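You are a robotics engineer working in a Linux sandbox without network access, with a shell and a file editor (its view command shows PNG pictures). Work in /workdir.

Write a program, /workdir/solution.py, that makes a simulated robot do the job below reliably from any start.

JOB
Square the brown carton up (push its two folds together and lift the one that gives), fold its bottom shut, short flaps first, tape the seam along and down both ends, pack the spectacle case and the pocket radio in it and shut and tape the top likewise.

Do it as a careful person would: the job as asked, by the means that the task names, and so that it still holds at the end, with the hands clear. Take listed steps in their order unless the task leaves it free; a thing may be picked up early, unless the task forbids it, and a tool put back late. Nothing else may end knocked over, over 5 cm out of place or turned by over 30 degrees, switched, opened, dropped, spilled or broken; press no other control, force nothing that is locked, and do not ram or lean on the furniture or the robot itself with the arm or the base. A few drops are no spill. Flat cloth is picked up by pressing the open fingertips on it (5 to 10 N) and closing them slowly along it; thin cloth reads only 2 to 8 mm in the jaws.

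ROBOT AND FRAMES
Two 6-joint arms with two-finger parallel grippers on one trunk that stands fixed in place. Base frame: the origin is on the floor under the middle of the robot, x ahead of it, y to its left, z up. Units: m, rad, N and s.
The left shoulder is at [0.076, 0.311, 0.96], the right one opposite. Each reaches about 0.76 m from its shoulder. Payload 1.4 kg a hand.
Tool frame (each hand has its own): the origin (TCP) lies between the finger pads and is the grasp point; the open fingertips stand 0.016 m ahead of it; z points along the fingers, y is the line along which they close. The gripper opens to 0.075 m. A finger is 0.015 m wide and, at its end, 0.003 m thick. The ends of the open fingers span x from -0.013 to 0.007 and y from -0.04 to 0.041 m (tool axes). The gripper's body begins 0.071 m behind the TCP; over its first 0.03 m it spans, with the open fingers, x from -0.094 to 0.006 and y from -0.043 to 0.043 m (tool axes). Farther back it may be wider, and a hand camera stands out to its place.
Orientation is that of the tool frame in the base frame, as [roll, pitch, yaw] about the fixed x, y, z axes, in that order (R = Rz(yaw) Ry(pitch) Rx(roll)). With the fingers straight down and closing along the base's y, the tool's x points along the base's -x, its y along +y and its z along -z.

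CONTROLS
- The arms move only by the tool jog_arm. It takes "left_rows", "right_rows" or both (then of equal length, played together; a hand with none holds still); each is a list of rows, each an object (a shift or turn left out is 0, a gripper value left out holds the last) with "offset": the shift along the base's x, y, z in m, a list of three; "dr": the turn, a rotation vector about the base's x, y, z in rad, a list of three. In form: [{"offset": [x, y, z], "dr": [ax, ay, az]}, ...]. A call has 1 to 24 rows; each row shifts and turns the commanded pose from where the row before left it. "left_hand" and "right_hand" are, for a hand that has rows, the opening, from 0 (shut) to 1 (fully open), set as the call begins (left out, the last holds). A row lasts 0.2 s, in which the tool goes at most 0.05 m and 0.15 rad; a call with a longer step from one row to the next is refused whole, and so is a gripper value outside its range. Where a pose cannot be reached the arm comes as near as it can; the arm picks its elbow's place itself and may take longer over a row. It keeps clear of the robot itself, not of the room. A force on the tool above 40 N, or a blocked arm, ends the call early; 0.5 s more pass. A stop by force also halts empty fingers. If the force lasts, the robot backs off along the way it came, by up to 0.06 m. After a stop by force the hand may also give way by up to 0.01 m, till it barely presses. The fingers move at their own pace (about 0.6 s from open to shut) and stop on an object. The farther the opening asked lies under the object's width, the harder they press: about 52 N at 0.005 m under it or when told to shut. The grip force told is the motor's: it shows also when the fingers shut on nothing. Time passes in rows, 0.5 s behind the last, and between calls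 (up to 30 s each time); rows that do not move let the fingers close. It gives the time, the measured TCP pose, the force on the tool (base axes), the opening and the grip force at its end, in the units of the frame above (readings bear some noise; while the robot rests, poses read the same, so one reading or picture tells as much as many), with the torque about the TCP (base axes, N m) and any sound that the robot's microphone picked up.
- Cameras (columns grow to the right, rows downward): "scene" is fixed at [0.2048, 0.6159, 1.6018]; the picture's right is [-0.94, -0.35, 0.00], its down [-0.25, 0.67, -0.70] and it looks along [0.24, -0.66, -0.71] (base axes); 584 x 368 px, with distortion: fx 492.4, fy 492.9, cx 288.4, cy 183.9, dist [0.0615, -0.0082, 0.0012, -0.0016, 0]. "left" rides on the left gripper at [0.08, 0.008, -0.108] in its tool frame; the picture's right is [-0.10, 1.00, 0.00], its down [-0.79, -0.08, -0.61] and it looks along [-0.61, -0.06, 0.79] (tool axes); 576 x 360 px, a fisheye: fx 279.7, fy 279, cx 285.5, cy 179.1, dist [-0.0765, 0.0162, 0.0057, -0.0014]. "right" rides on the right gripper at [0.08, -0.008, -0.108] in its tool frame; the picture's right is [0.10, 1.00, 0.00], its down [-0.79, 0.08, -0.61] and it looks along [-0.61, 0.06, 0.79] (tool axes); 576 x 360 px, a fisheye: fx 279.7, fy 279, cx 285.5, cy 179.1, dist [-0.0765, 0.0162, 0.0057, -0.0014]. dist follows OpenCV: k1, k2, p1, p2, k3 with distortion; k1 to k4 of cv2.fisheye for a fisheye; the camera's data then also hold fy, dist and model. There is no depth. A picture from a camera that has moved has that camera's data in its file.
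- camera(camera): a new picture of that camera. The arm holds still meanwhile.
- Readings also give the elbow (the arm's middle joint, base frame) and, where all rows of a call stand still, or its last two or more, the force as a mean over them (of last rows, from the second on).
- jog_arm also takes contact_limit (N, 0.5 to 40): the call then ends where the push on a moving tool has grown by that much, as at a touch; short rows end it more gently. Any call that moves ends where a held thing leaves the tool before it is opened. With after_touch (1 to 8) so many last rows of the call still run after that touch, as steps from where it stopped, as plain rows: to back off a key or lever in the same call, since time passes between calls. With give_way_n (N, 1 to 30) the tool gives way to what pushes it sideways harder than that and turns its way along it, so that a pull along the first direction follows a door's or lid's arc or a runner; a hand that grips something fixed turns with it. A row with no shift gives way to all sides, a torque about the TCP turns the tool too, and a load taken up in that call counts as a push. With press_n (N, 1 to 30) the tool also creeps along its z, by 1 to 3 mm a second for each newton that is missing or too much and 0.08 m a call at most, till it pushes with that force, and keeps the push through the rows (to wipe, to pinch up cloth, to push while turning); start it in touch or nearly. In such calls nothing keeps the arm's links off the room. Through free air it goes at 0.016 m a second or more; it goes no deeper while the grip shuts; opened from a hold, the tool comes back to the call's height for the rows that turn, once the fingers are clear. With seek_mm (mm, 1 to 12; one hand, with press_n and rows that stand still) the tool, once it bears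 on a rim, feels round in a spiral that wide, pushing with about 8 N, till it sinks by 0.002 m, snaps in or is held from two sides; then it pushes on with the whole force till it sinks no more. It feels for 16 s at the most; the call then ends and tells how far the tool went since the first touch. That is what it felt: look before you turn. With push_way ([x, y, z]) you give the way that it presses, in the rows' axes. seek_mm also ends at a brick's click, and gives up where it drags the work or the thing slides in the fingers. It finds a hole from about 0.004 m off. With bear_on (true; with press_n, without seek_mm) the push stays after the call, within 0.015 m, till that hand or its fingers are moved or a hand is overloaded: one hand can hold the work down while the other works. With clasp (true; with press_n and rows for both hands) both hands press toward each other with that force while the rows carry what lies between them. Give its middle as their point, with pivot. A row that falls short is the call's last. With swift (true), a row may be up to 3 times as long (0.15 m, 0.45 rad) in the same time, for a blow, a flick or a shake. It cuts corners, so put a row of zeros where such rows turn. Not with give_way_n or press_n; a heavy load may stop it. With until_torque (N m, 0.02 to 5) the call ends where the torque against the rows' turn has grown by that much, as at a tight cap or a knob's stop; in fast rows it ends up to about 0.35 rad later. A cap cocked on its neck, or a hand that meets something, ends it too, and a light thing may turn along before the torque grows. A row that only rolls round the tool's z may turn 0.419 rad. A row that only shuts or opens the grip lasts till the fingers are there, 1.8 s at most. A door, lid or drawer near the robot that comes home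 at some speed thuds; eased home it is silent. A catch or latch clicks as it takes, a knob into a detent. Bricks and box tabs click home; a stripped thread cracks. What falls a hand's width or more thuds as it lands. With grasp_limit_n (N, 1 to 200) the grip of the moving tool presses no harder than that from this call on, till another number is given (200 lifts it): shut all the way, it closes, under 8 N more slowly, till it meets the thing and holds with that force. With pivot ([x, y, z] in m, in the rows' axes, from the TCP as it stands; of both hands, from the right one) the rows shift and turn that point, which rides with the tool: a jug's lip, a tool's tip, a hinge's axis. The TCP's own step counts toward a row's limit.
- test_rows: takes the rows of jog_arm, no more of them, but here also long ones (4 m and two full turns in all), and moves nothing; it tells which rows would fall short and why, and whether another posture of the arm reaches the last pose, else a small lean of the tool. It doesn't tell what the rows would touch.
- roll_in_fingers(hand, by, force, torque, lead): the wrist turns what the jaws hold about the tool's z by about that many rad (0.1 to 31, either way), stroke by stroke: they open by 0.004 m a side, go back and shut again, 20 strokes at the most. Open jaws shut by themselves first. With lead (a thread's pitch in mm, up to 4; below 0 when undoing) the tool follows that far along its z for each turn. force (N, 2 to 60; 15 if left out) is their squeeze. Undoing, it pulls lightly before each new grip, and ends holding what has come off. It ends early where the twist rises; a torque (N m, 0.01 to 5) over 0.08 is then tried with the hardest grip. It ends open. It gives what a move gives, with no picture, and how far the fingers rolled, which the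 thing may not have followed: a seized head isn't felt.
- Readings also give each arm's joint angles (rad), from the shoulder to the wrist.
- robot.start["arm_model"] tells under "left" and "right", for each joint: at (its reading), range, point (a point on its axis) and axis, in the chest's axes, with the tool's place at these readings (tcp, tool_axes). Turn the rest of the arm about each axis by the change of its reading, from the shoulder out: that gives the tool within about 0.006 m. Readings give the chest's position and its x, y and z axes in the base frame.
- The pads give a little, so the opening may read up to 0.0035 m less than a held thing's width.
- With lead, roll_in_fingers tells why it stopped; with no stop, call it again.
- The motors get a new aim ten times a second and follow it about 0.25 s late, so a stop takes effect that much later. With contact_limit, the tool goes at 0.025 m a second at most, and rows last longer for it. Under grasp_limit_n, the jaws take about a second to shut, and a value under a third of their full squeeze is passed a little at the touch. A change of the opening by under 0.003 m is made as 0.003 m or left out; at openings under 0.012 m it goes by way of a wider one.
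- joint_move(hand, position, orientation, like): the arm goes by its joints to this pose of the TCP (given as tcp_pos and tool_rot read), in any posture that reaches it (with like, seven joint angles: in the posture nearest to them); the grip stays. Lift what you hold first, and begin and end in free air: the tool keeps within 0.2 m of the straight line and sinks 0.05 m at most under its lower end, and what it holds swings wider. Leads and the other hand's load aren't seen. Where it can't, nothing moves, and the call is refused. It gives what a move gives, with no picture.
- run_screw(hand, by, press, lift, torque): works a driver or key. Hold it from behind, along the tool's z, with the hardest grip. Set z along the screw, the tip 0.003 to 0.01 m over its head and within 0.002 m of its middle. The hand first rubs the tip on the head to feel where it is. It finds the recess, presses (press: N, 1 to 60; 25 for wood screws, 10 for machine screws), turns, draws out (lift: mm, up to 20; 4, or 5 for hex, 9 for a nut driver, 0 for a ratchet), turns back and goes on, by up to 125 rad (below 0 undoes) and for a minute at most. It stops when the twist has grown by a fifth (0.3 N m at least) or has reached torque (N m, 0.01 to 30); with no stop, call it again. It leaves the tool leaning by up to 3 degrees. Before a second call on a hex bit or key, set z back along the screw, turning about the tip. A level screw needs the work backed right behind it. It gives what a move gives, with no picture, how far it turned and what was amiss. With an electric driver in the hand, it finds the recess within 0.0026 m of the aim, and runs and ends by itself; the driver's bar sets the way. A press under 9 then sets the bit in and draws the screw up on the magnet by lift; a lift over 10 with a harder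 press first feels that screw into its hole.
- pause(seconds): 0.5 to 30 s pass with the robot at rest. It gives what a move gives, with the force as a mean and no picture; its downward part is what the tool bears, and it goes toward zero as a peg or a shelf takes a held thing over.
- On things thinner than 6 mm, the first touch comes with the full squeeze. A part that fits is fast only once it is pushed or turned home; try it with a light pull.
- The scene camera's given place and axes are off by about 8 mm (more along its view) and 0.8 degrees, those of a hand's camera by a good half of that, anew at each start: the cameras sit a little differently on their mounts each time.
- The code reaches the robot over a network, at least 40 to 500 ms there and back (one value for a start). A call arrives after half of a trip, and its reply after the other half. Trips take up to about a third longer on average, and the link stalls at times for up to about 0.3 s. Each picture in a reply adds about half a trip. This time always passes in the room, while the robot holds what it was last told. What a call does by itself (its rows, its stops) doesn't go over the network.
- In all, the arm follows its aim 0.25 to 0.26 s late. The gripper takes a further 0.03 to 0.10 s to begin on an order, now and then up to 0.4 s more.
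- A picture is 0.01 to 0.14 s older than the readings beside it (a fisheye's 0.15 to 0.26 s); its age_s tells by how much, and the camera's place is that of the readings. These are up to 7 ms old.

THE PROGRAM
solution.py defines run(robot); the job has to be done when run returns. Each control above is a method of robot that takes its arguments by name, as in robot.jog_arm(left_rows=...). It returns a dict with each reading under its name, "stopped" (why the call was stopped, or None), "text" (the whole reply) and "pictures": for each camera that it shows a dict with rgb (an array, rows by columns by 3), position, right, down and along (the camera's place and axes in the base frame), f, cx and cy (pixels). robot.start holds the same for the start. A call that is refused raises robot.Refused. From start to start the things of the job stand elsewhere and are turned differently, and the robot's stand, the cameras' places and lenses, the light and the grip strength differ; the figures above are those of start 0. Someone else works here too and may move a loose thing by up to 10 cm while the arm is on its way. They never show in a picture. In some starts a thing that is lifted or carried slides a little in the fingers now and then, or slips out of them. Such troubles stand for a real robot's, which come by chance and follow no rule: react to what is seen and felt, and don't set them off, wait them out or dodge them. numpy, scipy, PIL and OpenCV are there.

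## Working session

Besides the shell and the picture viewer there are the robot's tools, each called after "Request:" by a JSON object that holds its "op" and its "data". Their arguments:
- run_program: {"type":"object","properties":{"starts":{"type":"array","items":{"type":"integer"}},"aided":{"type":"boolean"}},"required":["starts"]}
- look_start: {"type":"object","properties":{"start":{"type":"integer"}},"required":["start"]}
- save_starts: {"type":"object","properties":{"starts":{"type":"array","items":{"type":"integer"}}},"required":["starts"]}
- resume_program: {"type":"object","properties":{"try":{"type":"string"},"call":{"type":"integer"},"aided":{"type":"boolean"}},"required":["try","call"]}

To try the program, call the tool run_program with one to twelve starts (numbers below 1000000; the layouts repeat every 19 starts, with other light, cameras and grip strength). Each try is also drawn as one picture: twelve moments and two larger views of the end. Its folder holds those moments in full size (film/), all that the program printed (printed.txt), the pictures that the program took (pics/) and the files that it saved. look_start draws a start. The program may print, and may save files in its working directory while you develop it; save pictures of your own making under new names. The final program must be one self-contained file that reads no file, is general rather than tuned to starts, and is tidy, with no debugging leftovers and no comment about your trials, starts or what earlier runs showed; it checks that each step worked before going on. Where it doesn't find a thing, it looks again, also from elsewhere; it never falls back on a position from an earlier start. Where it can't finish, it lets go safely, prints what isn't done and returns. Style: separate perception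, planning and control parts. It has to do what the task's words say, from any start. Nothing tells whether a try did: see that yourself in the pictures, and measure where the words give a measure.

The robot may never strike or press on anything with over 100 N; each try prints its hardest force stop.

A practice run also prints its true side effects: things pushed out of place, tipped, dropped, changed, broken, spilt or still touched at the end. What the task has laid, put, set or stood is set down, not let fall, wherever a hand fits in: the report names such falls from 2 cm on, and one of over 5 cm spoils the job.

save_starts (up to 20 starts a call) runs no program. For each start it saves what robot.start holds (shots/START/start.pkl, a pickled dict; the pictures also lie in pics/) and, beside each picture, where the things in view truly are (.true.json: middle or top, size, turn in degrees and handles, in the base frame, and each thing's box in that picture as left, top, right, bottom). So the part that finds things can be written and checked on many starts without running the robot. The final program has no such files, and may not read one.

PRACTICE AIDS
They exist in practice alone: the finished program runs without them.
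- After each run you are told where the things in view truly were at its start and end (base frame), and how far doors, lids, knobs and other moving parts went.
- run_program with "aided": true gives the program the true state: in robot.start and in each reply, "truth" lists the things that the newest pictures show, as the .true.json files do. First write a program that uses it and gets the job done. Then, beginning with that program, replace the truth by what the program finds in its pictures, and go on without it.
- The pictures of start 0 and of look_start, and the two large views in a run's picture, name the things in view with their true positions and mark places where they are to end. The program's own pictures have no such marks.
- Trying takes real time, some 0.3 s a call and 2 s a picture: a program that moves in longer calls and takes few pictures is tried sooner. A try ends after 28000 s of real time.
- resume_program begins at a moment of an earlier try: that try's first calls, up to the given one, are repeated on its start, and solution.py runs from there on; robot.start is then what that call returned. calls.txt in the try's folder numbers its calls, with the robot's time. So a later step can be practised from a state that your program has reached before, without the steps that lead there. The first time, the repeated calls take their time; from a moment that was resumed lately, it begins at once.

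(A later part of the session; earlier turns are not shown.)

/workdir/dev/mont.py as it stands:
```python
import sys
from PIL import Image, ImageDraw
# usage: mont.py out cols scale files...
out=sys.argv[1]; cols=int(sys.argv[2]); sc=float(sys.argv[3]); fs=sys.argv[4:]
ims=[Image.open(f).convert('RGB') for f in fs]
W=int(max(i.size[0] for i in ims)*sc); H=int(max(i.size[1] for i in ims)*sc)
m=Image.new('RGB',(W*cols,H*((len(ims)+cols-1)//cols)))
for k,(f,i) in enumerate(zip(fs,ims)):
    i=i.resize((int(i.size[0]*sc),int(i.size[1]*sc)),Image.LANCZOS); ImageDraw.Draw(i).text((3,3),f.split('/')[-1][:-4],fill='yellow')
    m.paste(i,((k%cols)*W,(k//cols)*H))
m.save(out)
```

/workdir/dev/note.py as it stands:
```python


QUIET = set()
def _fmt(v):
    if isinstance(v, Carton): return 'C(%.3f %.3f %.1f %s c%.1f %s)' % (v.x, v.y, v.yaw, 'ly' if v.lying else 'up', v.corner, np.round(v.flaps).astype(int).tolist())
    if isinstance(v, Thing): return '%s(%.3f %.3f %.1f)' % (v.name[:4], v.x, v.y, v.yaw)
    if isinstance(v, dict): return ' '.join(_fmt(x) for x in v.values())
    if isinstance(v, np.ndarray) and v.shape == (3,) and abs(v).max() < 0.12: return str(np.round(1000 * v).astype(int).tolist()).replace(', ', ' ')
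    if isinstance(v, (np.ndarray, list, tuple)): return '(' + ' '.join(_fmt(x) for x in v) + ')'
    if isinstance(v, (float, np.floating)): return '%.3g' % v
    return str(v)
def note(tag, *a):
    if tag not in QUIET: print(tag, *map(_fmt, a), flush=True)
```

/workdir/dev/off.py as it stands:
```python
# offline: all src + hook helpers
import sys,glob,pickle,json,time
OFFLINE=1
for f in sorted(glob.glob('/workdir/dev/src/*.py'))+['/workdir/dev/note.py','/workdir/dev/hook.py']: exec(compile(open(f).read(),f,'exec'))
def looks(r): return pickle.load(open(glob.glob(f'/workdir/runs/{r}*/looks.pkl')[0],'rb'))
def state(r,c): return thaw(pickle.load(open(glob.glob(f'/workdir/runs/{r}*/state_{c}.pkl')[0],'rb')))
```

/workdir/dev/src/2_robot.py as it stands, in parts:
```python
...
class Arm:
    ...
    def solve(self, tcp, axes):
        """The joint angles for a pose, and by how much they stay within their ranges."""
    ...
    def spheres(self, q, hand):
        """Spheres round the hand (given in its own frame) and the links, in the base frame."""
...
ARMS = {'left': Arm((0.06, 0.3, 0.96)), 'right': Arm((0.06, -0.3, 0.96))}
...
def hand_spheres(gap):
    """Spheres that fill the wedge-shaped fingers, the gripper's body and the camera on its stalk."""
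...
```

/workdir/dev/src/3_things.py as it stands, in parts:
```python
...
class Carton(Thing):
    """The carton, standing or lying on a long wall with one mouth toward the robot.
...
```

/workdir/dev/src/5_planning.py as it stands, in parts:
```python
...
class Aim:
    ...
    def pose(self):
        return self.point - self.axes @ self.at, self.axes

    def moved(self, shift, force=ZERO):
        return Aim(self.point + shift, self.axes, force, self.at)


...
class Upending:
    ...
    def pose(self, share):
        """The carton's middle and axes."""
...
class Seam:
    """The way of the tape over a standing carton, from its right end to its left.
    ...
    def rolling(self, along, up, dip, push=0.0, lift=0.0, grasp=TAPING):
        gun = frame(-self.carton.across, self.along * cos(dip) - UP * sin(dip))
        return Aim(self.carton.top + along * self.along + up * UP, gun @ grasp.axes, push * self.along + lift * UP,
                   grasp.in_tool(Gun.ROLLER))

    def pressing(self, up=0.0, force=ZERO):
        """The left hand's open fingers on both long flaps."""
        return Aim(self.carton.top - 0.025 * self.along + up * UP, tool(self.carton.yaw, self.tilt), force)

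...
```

```bash
cd /workdir; grep '^roll' runs/059_start0/detail.txt | sed -n '10,14p'; python dev/mont.py /tmp/m.png 2 1.2 $(ls runs/068_start0/film/* | tail -4); cat > dev/q7.py <<'EOF'
exec(open('/workdir/dev/off.py').read())
c=Carton(.46,-.138,-49.6,lying=False,shut=True,flaps=(90,)*4); s=Seam(c); print(s.tilt)
from scipy.spatial.distance import cdist
R=ARMS['right'].spheres(ARMS['right'].solve(*s.rolling(.07,.012,72).pose())[0],hand_spheres(.022))
for a in (s.pressing(.003),s.pressing(.02),s.pressing(.03).moved(-.04*c.along)):
    q,m=ARMS['left'].solve(*a.pose()); L=ARMS['left'].spheres(q,hand_spheres(.05)); print(q.round(2),m,(cdist(L[:,:3],R[:,:3])-L[:,3:]-R[:,3]).min())
for st in Seam.START+Seam.MIDDLE+Seam.FINISH: print(st,*[np.round(x,2) for x in ARMS['right'].solve(*s.rolling(*st).pose())])
EOF
python dev/q7.py
```

```text
roll (0.125 -0.01 80 -4.5 1) [0 -1 3] [-7 0 0] ripriprip
roll (0.1 0.012 74 -1 -4) [-7 1 1] [-7 0 1] ripripriprip
roll (0.085 0.012 72 -1 -6) [-1 -1 -1] [-7 0 0] ripripriprip
roll (0.07 0.012 72 -1 -6) [3 0 0] [-7 0 0] ripripriprip
roll (0.05 0.012 62 -1 -7) [-4 0 0] [-7 0 0] ripripripriprip, rip
38.0
[-0.82  0.78 -0.19  0.32 -0.03  0.03] 0.8108497155085237 0.03730909706196423
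[-0.82  0.76 -0.23  0.38 -0.03  0.03] 0.7674950797524371 0.03308318065356739
[-0.82  0.59  0.01  0.31 -0.03  0.04] 1.1193244481931175 0.06014898762780267
(0.175, -0.01, 80) [-0.14  0.24  0.35 -0.34  0.8  -0.36] 0.7
(0.155, -0.045, 80) [-0.1   0.25  0.5  -0.5   0.76 -0.34] 0.74
(0.1253, -0.045, 80) [-0.04  0.18  0.59 -0.54  0.7  -0.33] 0.8
(0.1253, 0.0, 80) [-0.04  0.1   0.48 -0.35  0.7  -0.33] 0.8
(0.07, 0.012, 72) [ 0.19 -0.12  0.68 -0.38  0.45 -0.4 ] 0.8
(0.03, 0.012, 52) [ 0.65 -0.21  0.93 -0.58 -0.06 -0.66] 0.55
(-0.02, 0.012, 40) [ 1.02 -0.05  0.98 -0.8  -0.44 -0.83] 0.5
(-0.07, 0.012, 35) [ 1.23  0.11  0.91 -0.89 -0.67 -0.89] 0.58
(-0.11, 0.012, 30) [ 1.38  0.28  0.8  -0.95 -0.82 -0.96] 0.58
(-0.1253, -0.01, 28) [ 1.42  0.42  0.77 -1.06 -0.87 -0.99] 0.47
(-0.1253, -0.045, 28) [ 1.42  0.55  0.78 -1.21 -0.87 -0.99] 0.33
(-0.1253, -0.045, 56) [ 1.15  0.03  0.94 -0.79 -0.54 -0.51] 0.55
```

View /tmp/m.png

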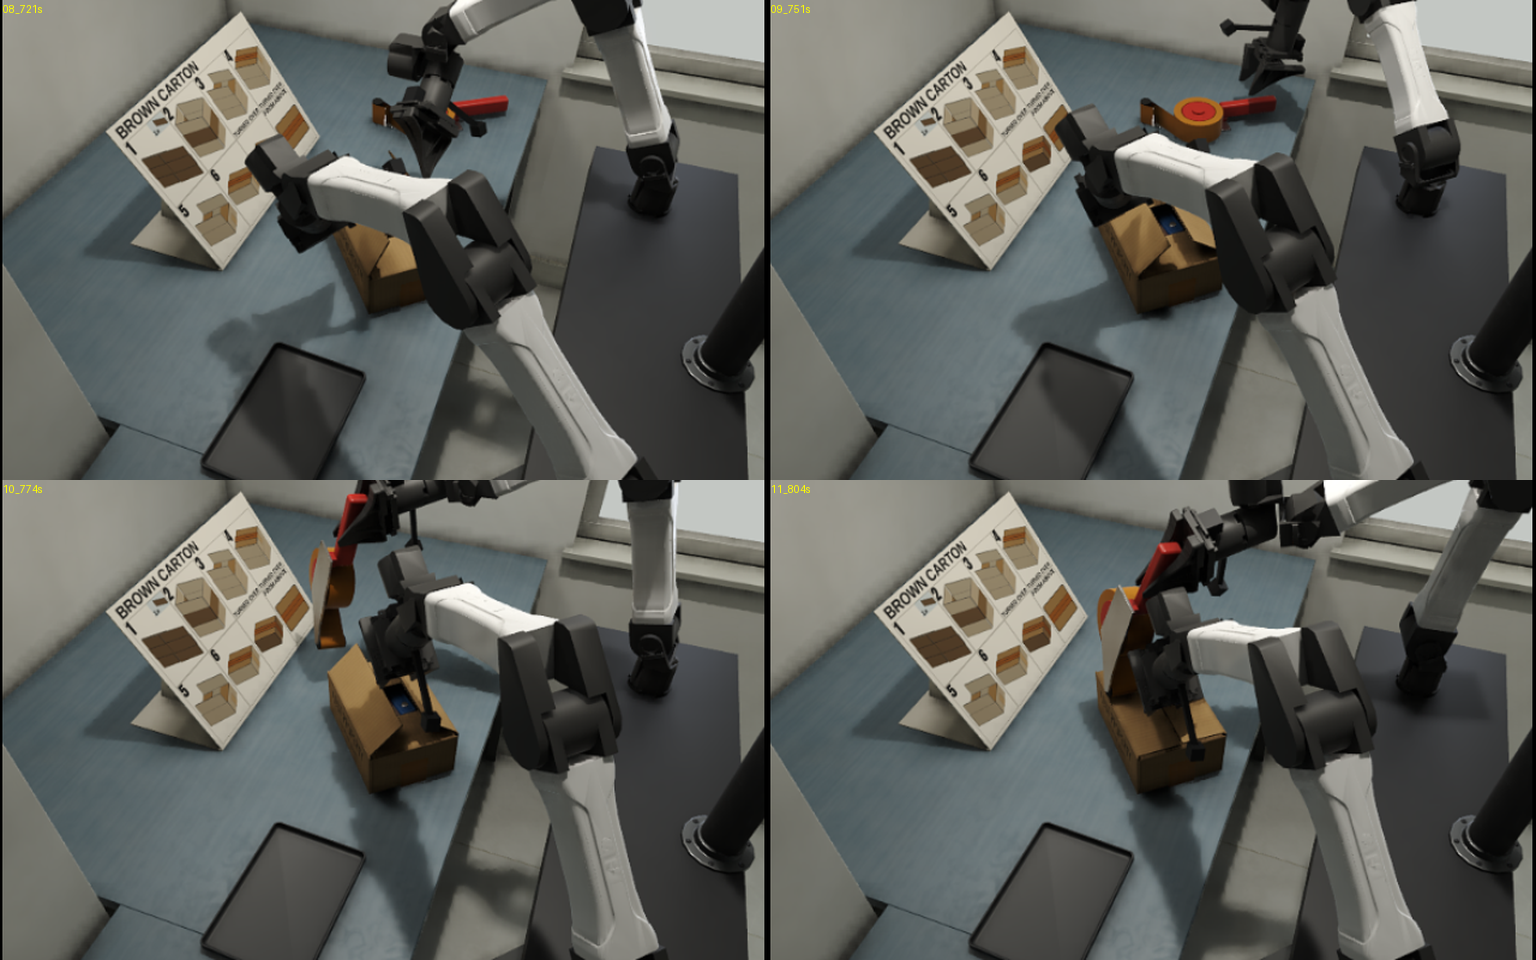

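```bash
cd /workdir; wc -l dev/src/*
```

```text
   142 dev/src/1_geometry.py
   104 dev/src/2_robot.py
   287 dev/src/3_things.py
   304 dev/src/4_perception.py
   544 dev/src/5_planning.py
   188 dev/src/6_control.py
   417 dev/src/7_skills.py
    89 dev/src/8_job.py
  2075 total
```

```bash
cd /workdir; cat dev/src/1_geometry* dev/src/2_robot* dev/src/3_things*
```

```text
"""Squares up a flat carton, tapes its bottom shut, packs it and tapes its top shut, with two arms.

Lengths are in metres, forces in newtons; angles are in degrees unless they belong to a joint or a rotation vector.
The parts, in order: geometry, the robot's model, the things' models, perception, planning, control, skills, the job.
"""
from collections import namedtuple
from dataclasses import dataclass, field, replace

import cv2
import numpy as np
from scipy.spatial.transform import Rotation


class Trouble(Exception):
    """A step did not come out as it should."""


class Halted(Trouble):
    """The robot ended a move early."""


# ======================================================================================================================
# Geometry
# ======================================================================================================================
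UP = np.array([0.0, 0.0, 1.0])
ZERO = np.zeros(3)
TABLE = 0.735
Box = namedtuple('Box', 'centre axes half')


def norm(v):
    return np.linalg.norm(v, axis=-1)


def unit(v):
    return np.asarray(v, float) / (norm(v)[..., None] + 1e-12)


def cos(degrees):
    return np.cos(np.radians(degrees))


def sin(degrees):
    return np.sin(np.radians(degrees))


def wrap(degrees, period=360):
    return (degrees + period / 2) % period - period / 2


def heading(degrees):
    return np.array([cos(degrees), sin(degrees), 0.0])


def bearing(v):
    return np.degrees(np.arctan2(v[1], v[0]))


def about(axis, radians):
    """Rotation matrices about the x (0), y (1) or z (2) axis."""
    radians = np.asarray(radians, float)
    i, j = (axis + 1) % 3, (axis + 2) % 3
    m = np.zeros(radians.shape + (3, 3))
    m[..., axis, axis] = 1
    m[..., i, i] = m[..., j, j] = np.cos(radians)
    m[..., j, i] = np.sin(radians)
    m[..., i, j] = -m[..., j, i]
    return m


def yawed(degrees):
    return about(2, np.radians(degrees))


def turned(vector):
    """Rotation matrices of rotation vectors."""
    vector = np.array(vector, float)
    return Rotation.from_rotvec(vector.reshape(-1, 3)).as_matrix().reshape(vector.shape + (3,))


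def turn_between(a, b):
    return Rotation.from_matrix(b @ np.swapaxes(a, -1, -2)).as_rotvec()


def frame(z, x):
    """The axes whose z is given and whose x is as near to the given one as can be."""
    z = unit(z)
    y = unit(np.cross(z, x))
    return np.stack([np.cross(y, z), y, z], -1)


def tool(yaw, tilt, roll=0):
    """Tool axes: fingers down, then rolled about themselves and swung out by tilt toward the heading yaw."""
    return yawed(yaw) @ about(1, -np.radians(tilt)) @ yawed(roll) @ np.diag([-1.0, 1.0, -1.0])


def span(low, high):
    return Box(np.add(low, high) / 2, np.eye(3), np.subtract(high, low) / 2)


def placed(boxes, origin, axes):
    return [Box(origin + axes @ b.centre, axes @ b.axes, b.half) for b in boxes]


def box_distance(points, boxes):
    """Signed distance from each point to the nearest box."""
    nearest = np.full(points.shape[:-1], 9.0)
    for box in boxes:
        d = np.abs((points - box.centre) @ box.axes) - box.half
        nearest = np.minimum(nearest, norm(np.maximum(d, 0)) + np.minimum(d.max(-1), 0))
    return nearest


def plan_distance(a, b):
    """How far two boxes lie apart as seen from above; below 0 by how much they overlap."""
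    ways = np.vstack([a.axes.T, b.axes.T]) * [1, 1, 0]
    ways = unit(ways[norm(ways) > 0.5])
    return (np.abs(ways @ (a.centre - b.centre)) - np.abs(ways @ a.axes) @ a.half - np.abs(ways @ b.axes) @ b.half).max()


def sphere_distance(points, spheres):
    """Distance from each point to the nearest sphere; a sphere is a row x, y, z, radius."""
    centres = spheres[:, :3]
    squares = (points ** 2).sum(-1)[..., None] - 2 * points @ centres.T + (centres ** 2).sum(-1)
    return (np.sqrt(np.maximum(squares, 0)) - spheres[:, 3]).min(-1)


def maximise(score, start, spread, count=64, rounds=8):
    """Cross-entropy search; score takes rows of parameters. Gives the best score and its parameters."""
    rng = np.random.default_rng(0)
    mean, spread = np.array(start, float), np.array(spread, float)
    best = (-np.inf, mean)
    for _ in range(rounds):
        trials = mean + spread * rng.normal(size=(count, len(mean)))
        trials[0] = best[1]
        scores = score(trials)
        elite = np.argsort(-scores)[:count // 8]
        best = (scores[elite[0]], trials[elite[0]])
        mean, spread = trials[elite].mean(0), 0.7 * trials[elite].std(0) + 0.3 * spread
    return best


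# ======================================================================================================================
# The robot's model
# ======================================================================================================================
HANDS = ('left', 'right')
OTHER = {'left': 'right', 'right': 'left'}
SIDES = {'left': -1, 'right': 1}
OPEN = 0.075
TIP = np.array([-0.003, 0.0, 0.016])
TRUNK = span((-0.3, -0.42, 0), (0.15, 0.42, 0.89))


class Arm:
    """Joints: a yaw, three pitches, the wrist's yaw and its roll. At zero the upper arm stands, the rest is level."""
    LOW = np.array([-2.58, -1.536, -1.25, -1.536, -1.5, -2.06])
    HIGH = np.array([2.58, 2.06, 1.483, 1.536, 1.5, 2.06])
    STIFFNESS = np.array([80.0, 80.0, 80.0, 10.0, 10.0, 10.0])
    SHOULDER, UPPER, FORE, WRIST = 0.02, 0.264, np.array([0.245, 0.0, 0.06]), 0.074
    FLANGE = np.array([[0.0, 0.0, 1.0], [0.0, 1.0, 0.0], [-1.0, 0.0, 0.0]])
    TCP = np.array([0.044, 0.0, 0.1663])
    LINK_RADII = np.array([0.036, 0.04, 0.04, 0.045, 0.05])

    def __init__(self, base):
        self.base = np.array(base)

    def chain(self, q):
        """The TCP, the tool's axes, and a point and the direction of each joint's axis."""
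        plane = about(2, q[..., 0])
        upper, fore, link = (plane @ about(1, q[..., 1:k].sum(-1)) for k in (2, 3, 4))
        shoulder = self.base + self.SHOULDER * plane[..., 0]
        elbow = shoulder + self.UPPER * upper[..., 2]
        wrist = elbow + fore @ self.FORE
        flange = wrist + self.WRIST * link[..., 0]
        axes = link @ about(2, q[..., 4]) @ about(0, q[..., 5]) @ self.FLANGE
        points = np.stack([0 * shoulder + self.base, shoulder, elbow, wrist, flange, flange], -2)
        ways = np.stack([plane[..., 2], plane[..., 1], plane[..., 1], plane[..., 1], link[..., 2], axes[..., 2]], -2)
        return flange + axes @ self.TCP, axes, points, ways

    def pose(self, q):
        return self.chain(q)[:2]

    def solve(self, tcp, axes):
        """The joint angles for a pose, and by how much they stay within their ranges."""
        flange = tcp - axes @ self.TCP - self.base
        yaw = np.arctan2(flange[..., 1], flange[..., 0])
        m = about(2, -yaw) @ axes @ self.FLANGE.T
        pitch = np.arctan2(-m[..., 2, 0], m[..., 0, 0])
        out = norm(flange[..., :2]) - self.SHOULDER - self.WRIST * np.cos(pitch)
        up = flange[..., 2] + self.WRIST * np.sin(pitch)
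        a, b, c = self.UPPER, norm(self.FORE), np.hypot(out, up)
        bend = np.arccos(np.clip((c * c - a * a - b * b) / (2 * a * b), -1, 1))
        shoulder = np.arctan2(out, up) - np.arctan2(b * np.sin(bend), a + b * np.cos(bend))
        elbow = bend - np.pi / 2 + np.arctan2(self.FORE[2], self.FORE[0])
        q = np.stack([yaw, shoulder, elbow, wrap(pitch - shoulder - elbow, 2 * np.pi),
                      np.arcsin(np.clip(m[..., 1, 0], -1, 1)), np.arctan2(-m[..., 1, 2], m[..., 1, 1])], -1)
        return q, np.minimum(np.minimum(q - self.LOW, self.HIGH - q).min(-1), 10 * (a + b - c))

    def lead(self, q, at, force):
        """How far the joints' aims must lie ahead of q for the tool's point `at` to push with a force."""
        tcp, axes, points, ways = self.chain(q)
        return np.cross(ways, (tcp + axes @ at)[..., None, :] - points) @ force / self.STIFFNESS

    def spheres(self, q, hand):
        """Spheres round the hand (given in its own frame) and the links, in the base frame."""
        tcp, axes, points, ways = self.chain(q)
        elbow, wrist = points[..., 2, :], points[..., 3, :]
        motor = points[..., 4, :] + 0.055 * ways[..., 4, :]
        links = np.stack([motor] + [wrist + (elbow - wrist) * t for t in np.linspace(0, 1, 4)], -2)
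        centres = np.concatenate([tcp[..., None, :] + hand[:, :3] @ np.swapaxes(axes, -1, -2), links], -2)
        radii = np.broadcast_to(np.r_[hand[:, 3], self.LINK_RADII][:, None], centres.shape[:-1] + (1,))
        return np.concatenate([centres, radii], -1)


ARMS = {'left': Arm((0.06, 0.3, 0.96)), 'right': Arm((0.06, -0.3, 0.96))}


def read_pose(reading, hand):
    return np.array(reading[hand + '_tcp_pos']), Rotation.from_euler('xyz', reading[hand + '_tool_rot']).as_matrix()


def read_joints(reading, hand):
    return ARMS[hand].solve(*read_pose(reading, hand))[0]


def hand_spheres(gap):
    """Spheres that fill the wedge-shaped fingers, the gripper's body and the camera on its stalk."""
    fingers = ((0.0, (-0.022, 0.003), 0.002, 0.003), (-0.02, (-0.043, -0.02, 0.002), 0.005, 0.005),
               (-0.04, (-0.065, -0.035, 0.0), 0.009, 0.008), (-0.058, (-0.083, -0.045, -0.007), 0.015, 0.014))
    spheres = [(x, side * (gap / 2 + y), z, r) for z, xs, y, r in fingers for x in xs for side in (-1, 1)]
    spheres += [(x, y, -0.085, 0.016) for x in (-0.08, -0.045, -0.008) for y in (-0.033, 0, 0.033)]
    spheres += [(-0.044, 0, z, 0.034) for z in (-0.12, -0.15, -0.18)]
    return np.array(spheres + [(0.09, 0, -0.118, 0.018), (0.06, 0, -0.12, 0.008), (0.03, 0, -0.12, 0.008)])


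def tip_toward(axes, way):
    """The point of the shut fingertips that first meets a surface lying in that direction."""
    return TIP + np.array([0.005, 0.002, 0]) * np.clip(way @ axes / 0.25, -1, 1)


def camera_mount(hand):
    """The hand camera's place and its axes (right, down, along) in the tool frame."""
    side = SIDES[hand]
    return np.array([0.08, -0.008 * side, -0.108]), frame([-0.61, 0.06 * side, 0.79], [0.1 * side, 1, 0])


# ======================================================================================================================
# The things' models
# ======================================================================================================================
CARD = 0.0033
HALF_LENGTH, HALF_WIDTH, HALF_HEIGHT, FLAP = 0.11, 0.075, 0.0456, 0.0764
END, SIDE, RIM = HALF_LENGTH + CARD, HALF_WIDTH + CARD, HALF_HEIGHT + CARD
LEFT, RIGHT, NEAR, FAR = range(4)
OUTWARD = np.array([(-1.0, 0, 0), (1.0, 0, 0), (0, -1.0, 0), (0, 1.0, 0)])
HINGE_HEIGHT = np.array([0.0416, 0.0416, HALF_HEIGHT, HALF_HEIGHT])


@dataclass(frozen=True)
class Thing:
    """Something on the table. It is made of boxes (`parts`) with rounded edges and shows in one `colour`.

    `leeway` is how far each of its parameters may be off. `probes` are points in its own level frame, each set with
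    the colour that it shows.
    """
    x: float
    y: float
    yaw: float

    rounding = 0.0
    leeway = (0.05, 0.05, 20.0)

    @property
    def place(self):
        return np.array([self.x, self.y, 0.0])

    @property
    def along(self):
        return heading(self.yaw)

    @property
    def across(self):
        return heading(self.yaw + 90)

    @property
    def axes(self):
        return yawed(self.yaw)

    def at(self, place, yaw):
        return replace(self, x=place[0], y=place[1], yaw=yaw)

    def toward(self, other, share):
        return self.at(self.place + share * (other.place - self.place), self.yaw + share * (other.yaw - self.yaw))

    def apart(self, other):
        """How far the other lies from this one, a degree of turn counting as two millimetres."""
        return np.hypot(norm(other.place - self.place), 0.002 * (other.yaw - self.yaw))

    def varied(self, by):
        return replace(self, x=self.x + by[0], y=self.y + by[1], yaw=self.yaw + by[2])

    def hull(self):
        return self.parts()


def lattice(xs, ys, z):
    return np.array([(x, y, z) for x in xs for y in ys])


def ring(half_x, half_y, z):
    return np.vstack([lattice(np.linspace(-half_x, half_x, 7), (-half_y, half_y), z),
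                      lattice((-half_x, half_x), np.linspace(-half_y, half_y, 6)[1:-1], z)])


@dataclass(frozen=True)
class Carton(Thing):
    """The carton, standing or lying on a long wall with one mouth toward the robot.

    Its x axis runs along it to the right, its z axis out of the upper (or near) mouth. `corner` is the angle between
    its walls, `flaps` are the angles by which the flaps of that mouth are folded in, `shut` tells of the other mouth.
    """
    lying: bool = True
    corner: float = 90.0
    flaps: tuple = (0.0, 0.0, 0.0, 0.0)
    shut: bool = False

    name, colour = 'carton', 'brown'

    @property
    def leeway(self):
        corner = 0.1 if self.shut else 12.0 if self.lying and self.corner > 6 else 2.0
        return (0.05, 0.05, 20.0, corner) + (1.0 if self.lying else 10.0,) * 4

    def varied(self, by):
        return replace(super().varied(by), corner=self.corner + by[3], flaps=tuple(np.add(self.flaps, by[4:])))

    def probes(self):
        corners = lattice((-0.85, 0, 0.85), (-0.88, 0, 0.88), 0)
        return [(np.vstack([b.centre + corners * b.half @ b.axes.T for b in self.at(ZERO, 0).parts()]), 'brown')]

    @property
    def axes(self):
        return yawed(self.yaw) @ about(0, np.pi / 2 * self.lying)

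    @property
    def depth(self):
        """From the middle to the lower (or far) end."""
        return RIM if self.shut else HALF_HEIGHT + FLAP

    @property
    def centre(self):
        standing = CARD + HALF_WIDTH * sin(self.corner) if self.lying else self.depth
        return self.place + (TABLE + standing) * UP

    @property
    def top(self):
        return self.centre + RIM * UP

    def folded(self, angles):
        """The carton with some of its flaps, given by wall, at other angles."""
        return replace(self, flaps=tuple(angles.get(wall, angle) for wall, angle in enumerate(self.flaps)))

    def hinge(self, wall):
        """The middle of a wall's inner face and that face's outward normal, in the carton's own frame."""
        slant = np.array([cos(self.corner), sin(self.corner), 0.0])
        if wall in (NEAR, FAR):
            return OUTWARD[wall][1] * HALF_WIDTH * slant, OUTWARD[wall]
        return OUTWARD[wall] * HALF_LENGTH, OUTWARD[wall][0] * np.cross(slant, UP)

    def flap(self, wall, angle, mouth=1):
        """A flap's hinge, its direction from there and its outer face's normal, in the carton's own frame."""
        middle, out = self.hinge(wall)
        way = mouth * UP * cos(angle) - out * sin(angle)
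        return middle + mouth * HINGE_HEIGHT[wall] * UP, way, out * cos(angle) + mouth * UP * sin(angle)

    def on_flap(self, wall, angle, reach, side=0.0):
        """A point on a flap's outer face, `reach` from the hinge and `side` along it, and the face's normal."""
        hinge, way, normal = self.flap(wall, angle)
        point = hinge + reach * way + CARD * normal + side * np.array([wall >= NEAR, wall < NEAR, 0])
        return self.centre + self.axes @ point, self.axes @ normal

    def own_parts(self):
        """For each wall: the wall, its upper flap and its lower one."""
        boxes = []
        for wall in range(4):
            middle, out = self.hinge(wall)
            half = HALF_WIDTH if wall < NEAR else HALF_LENGTH
            boxes.append(Box(middle + out * CARD / 2, frame(out, UP), np.array([HINGE_HEIGHT[wall], half, CARD / 2])))
            for mouth, angle in ((1, self.flaps[wall]), (-1, 90 * self.shut)):
                hinge, way, normal = self.flap(wall, angle, mouth)
                boxes.append(Box(hinge + way * FLAP / 2 + normal * CARD / 2, frame(normal, way),
                                 np.array([FLAP / 2, half - 0.002, CARD / 2])))
        return boxes

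    def parts(self):
        return placed(self.own_parts(), self.centre, self.axes)

    def hull(self):
        rise = HALF_HEIGHT + CARD + FLAP * max(cos(min(self.flaps)), 0)
        half = np.array([END + HALF_WIDTH * abs(cos(self.corner)), HALF_WIDTH * sin(self.corner) + CARD,
                         (rise + self.depth) / 2])
        return placed([Box((rise - self.depth) / 2 * UP, np.eye(3), half)], self.centre, self.axes)


@dataclass(frozen=True)
class Item(Thing):
    """A block-shaped thing that stands on a surface at height `base`; its x axis is its long one."""
    base: float = TABLE + 0.004
    lean: float = 0.0

    WEIGHT, MASS_CENTRE = 1.2, ZERO

    @property
    def centre(self):
        return self.place + (self.base + self.half[2]) * UP

    @property
    def axes(self):
        return yawed(self.yaw) @ about(0, np.radians(self.lean))

    @classmethod
    def own_spheres(cls):
        length, width, height = cls.half
        radius = min(width, height)
        corners = np.vstack([lattice(np.linspace(-1, 1, 4), (-1, 1), z) for z in (-1, 1)]) * np.subtract(cls.half, radius)
        return np.unique(np.column_stack([corners, np.full(len(corners), radius)]), axis=0)

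    def parts(self):
        return [Box(self.centre, self.axes, np.array(self.half))]

    def probes(self):
        top = lattice(np.linspace(-0.88, 0.88, 9), (-0.6, 0, 0.6), 2) * self.half
        return [(top + (self.base - 0.4 * self.rounding) * UP, self.colour)]


class Case(Item):
    name, colour, half, rounding, width = 'spectacle case', 'red', (0.075, 0.026, 0.018), 0.0115, 0.052


class Radio(Item):
    name, colour, half, rounding, width = 'pocket radio', 'blue', (0.05, 0.015, 0.0285), 0.004, 0.03


class Tray(Thing):
    name = 'tray'

    def parts(self):
        return [Box(self.place + (TABLE + 0.007) * UP, yawed(self.yaw), np.array([0.11, 0.08, 0.007]))]

    def probes(self):
        return [(ring(0.103, 0.073, TABLE + 0.01), 'dark'), (ring(0.123, 0.093, TABLE + 0.005), 'table')]


class Leaflet(Thing):
    """The folded sheet that stands behind the work like a tent; its origin is the middle of its front foot."""
    name = 'leaflet'

    def parts(self):
        face = Box(np.array([0, 0.052, TABLE + 0.131]), about(0, np.radians(-20)), np.array([0.21, 0.004, 0.141]))
        return placed([face, span((-0.21, 0.09, TABLE), (0.21, 0.193, TABLE + 0.265))], self.place, yawed(self.yaw))

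    def probes(self):
        def on_face(xs, rises):
            return np.array([(x, 0.364 * rise, TABLE + rise) for x in xs for rise in rises])

        margin = [on_face(np.linspace(-0.2, 0.2, 11), [0.008]), on_face((-0.202, 0.202), np.linspace(0.03, 0.24, 6))]
        drawings = on_face(np.add.outer((-0.145, -0.045, 0.055, 0.155), (-0.01, 0.01)).ravel(), (0.055, 0.07, 0.16, 0.175))
        beside = [lattice(np.linspace(-0.2, 0.2, 11), [-0.015], TABLE), lattice((-0.23, 0.23), (0, 0.04, 0.08), TABLE)]
        return [(np.vstack(margin), 'paper'), (drawings, 'brown'), (np.vstack(beside), 'worktop')]


class Gun(Thing):
    """The tape gun on its side. Its origin is where it is gripped, its x axis runs along the handle to the roller."""
    name, colour, rounding, width = 'tape gun', 'bright', 0.003, 0.022

    HEIGHT, WEIGHT = 0.021, 5.0
    ROLL, ROLL_RADIUS = np.array([0.111, 0.027, 0.009]), 0.053
    ROLLER, ROLLER_RADIUS = np.array([0.216, -0.032, 0.008]), 0.012
    MASS_CENTRE = np.array([0.085, 0.018, 0.008])
    HANDLE = span((-0.079, -0.011, -0.007), (0.043, 0.011, 0.023))

    @property
    def centre(self):
        return self.place + (TABLE + self.HEIGHT) * UP

    @classmethod
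    def own_parts(cls):
        """The handle, and the roll as a twelve-sided prism."""
        half = np.array([cls.ROLL_RADIUS * 0.983, cls.ROLL_RADIUS * 0.263 + 0.002, 0.026])
        return [cls.HANDLE] + [Box(cls.ROLL, yawed(a), half) for a in range(0, 180, 30)]

    @classmethod
    def own_spheres(cls):
        spheres = [(x, 0, z, 0.014) for x in (-0.068, -0.035, 0, 0.035) for z in (-0.004, 0.02)]
        spheres += [(*(cls.ROLL + 0.028 * heading(a)), 0.031) for a in range(0, 360, 60)]
        nose = ((0.216, -0.032), (0.193, -0.012), (0.17, -0.002))
        return np.array(spheres + [(x, y, z, 0.013) for x, y in nose for z in (-0.009, 0.025)])

    def parts(self):
        return placed(self.own_parts(), self.centre, self.axes)

    def probes(self):
        top = self.ROLL + (TABLE + self.HEIGHT + 0.026) * UP
        circle = np.array([heading(a) for a in range(0, 360, 30)])
        handle = lattice(np.linspace(-0.072, 0.036, 8), (-0.005, 0.005), TABLE + self.HEIGHT + 0.018)
        return [(np.vstack([handle, top + 0.022 * circle]), 'red'), (top + 0.044 * circle, 'brown')]

    def hull(self):
        body = [self.HANDLE, Box(self.ROLL, np.eye(3), np.array([0.05, 0.05, 0.029])),
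                span((0.14, -0.044, -0.021), (0.228, 0.01, 0.035))]
        return placed(body, self.centre, self.axes)


class World:
    """What is known of the table: the things on it by name, and the x of its front edge."""

    def __init__(self):
        self.things, self.front = {}, None

    @property
    def carton(self):
        return self.things[Carton.name]

    def put(self, thing):
        self.things[thing.name] = thing

    def obstacles(self, *without):
        return [box for name, thing in self.things.items() if name not in without for box in thing.hull()]

    def surroundings(self, *without):
        """All obstacles but the carton."""
        return self.obstacles(Carton.name, *without)
```

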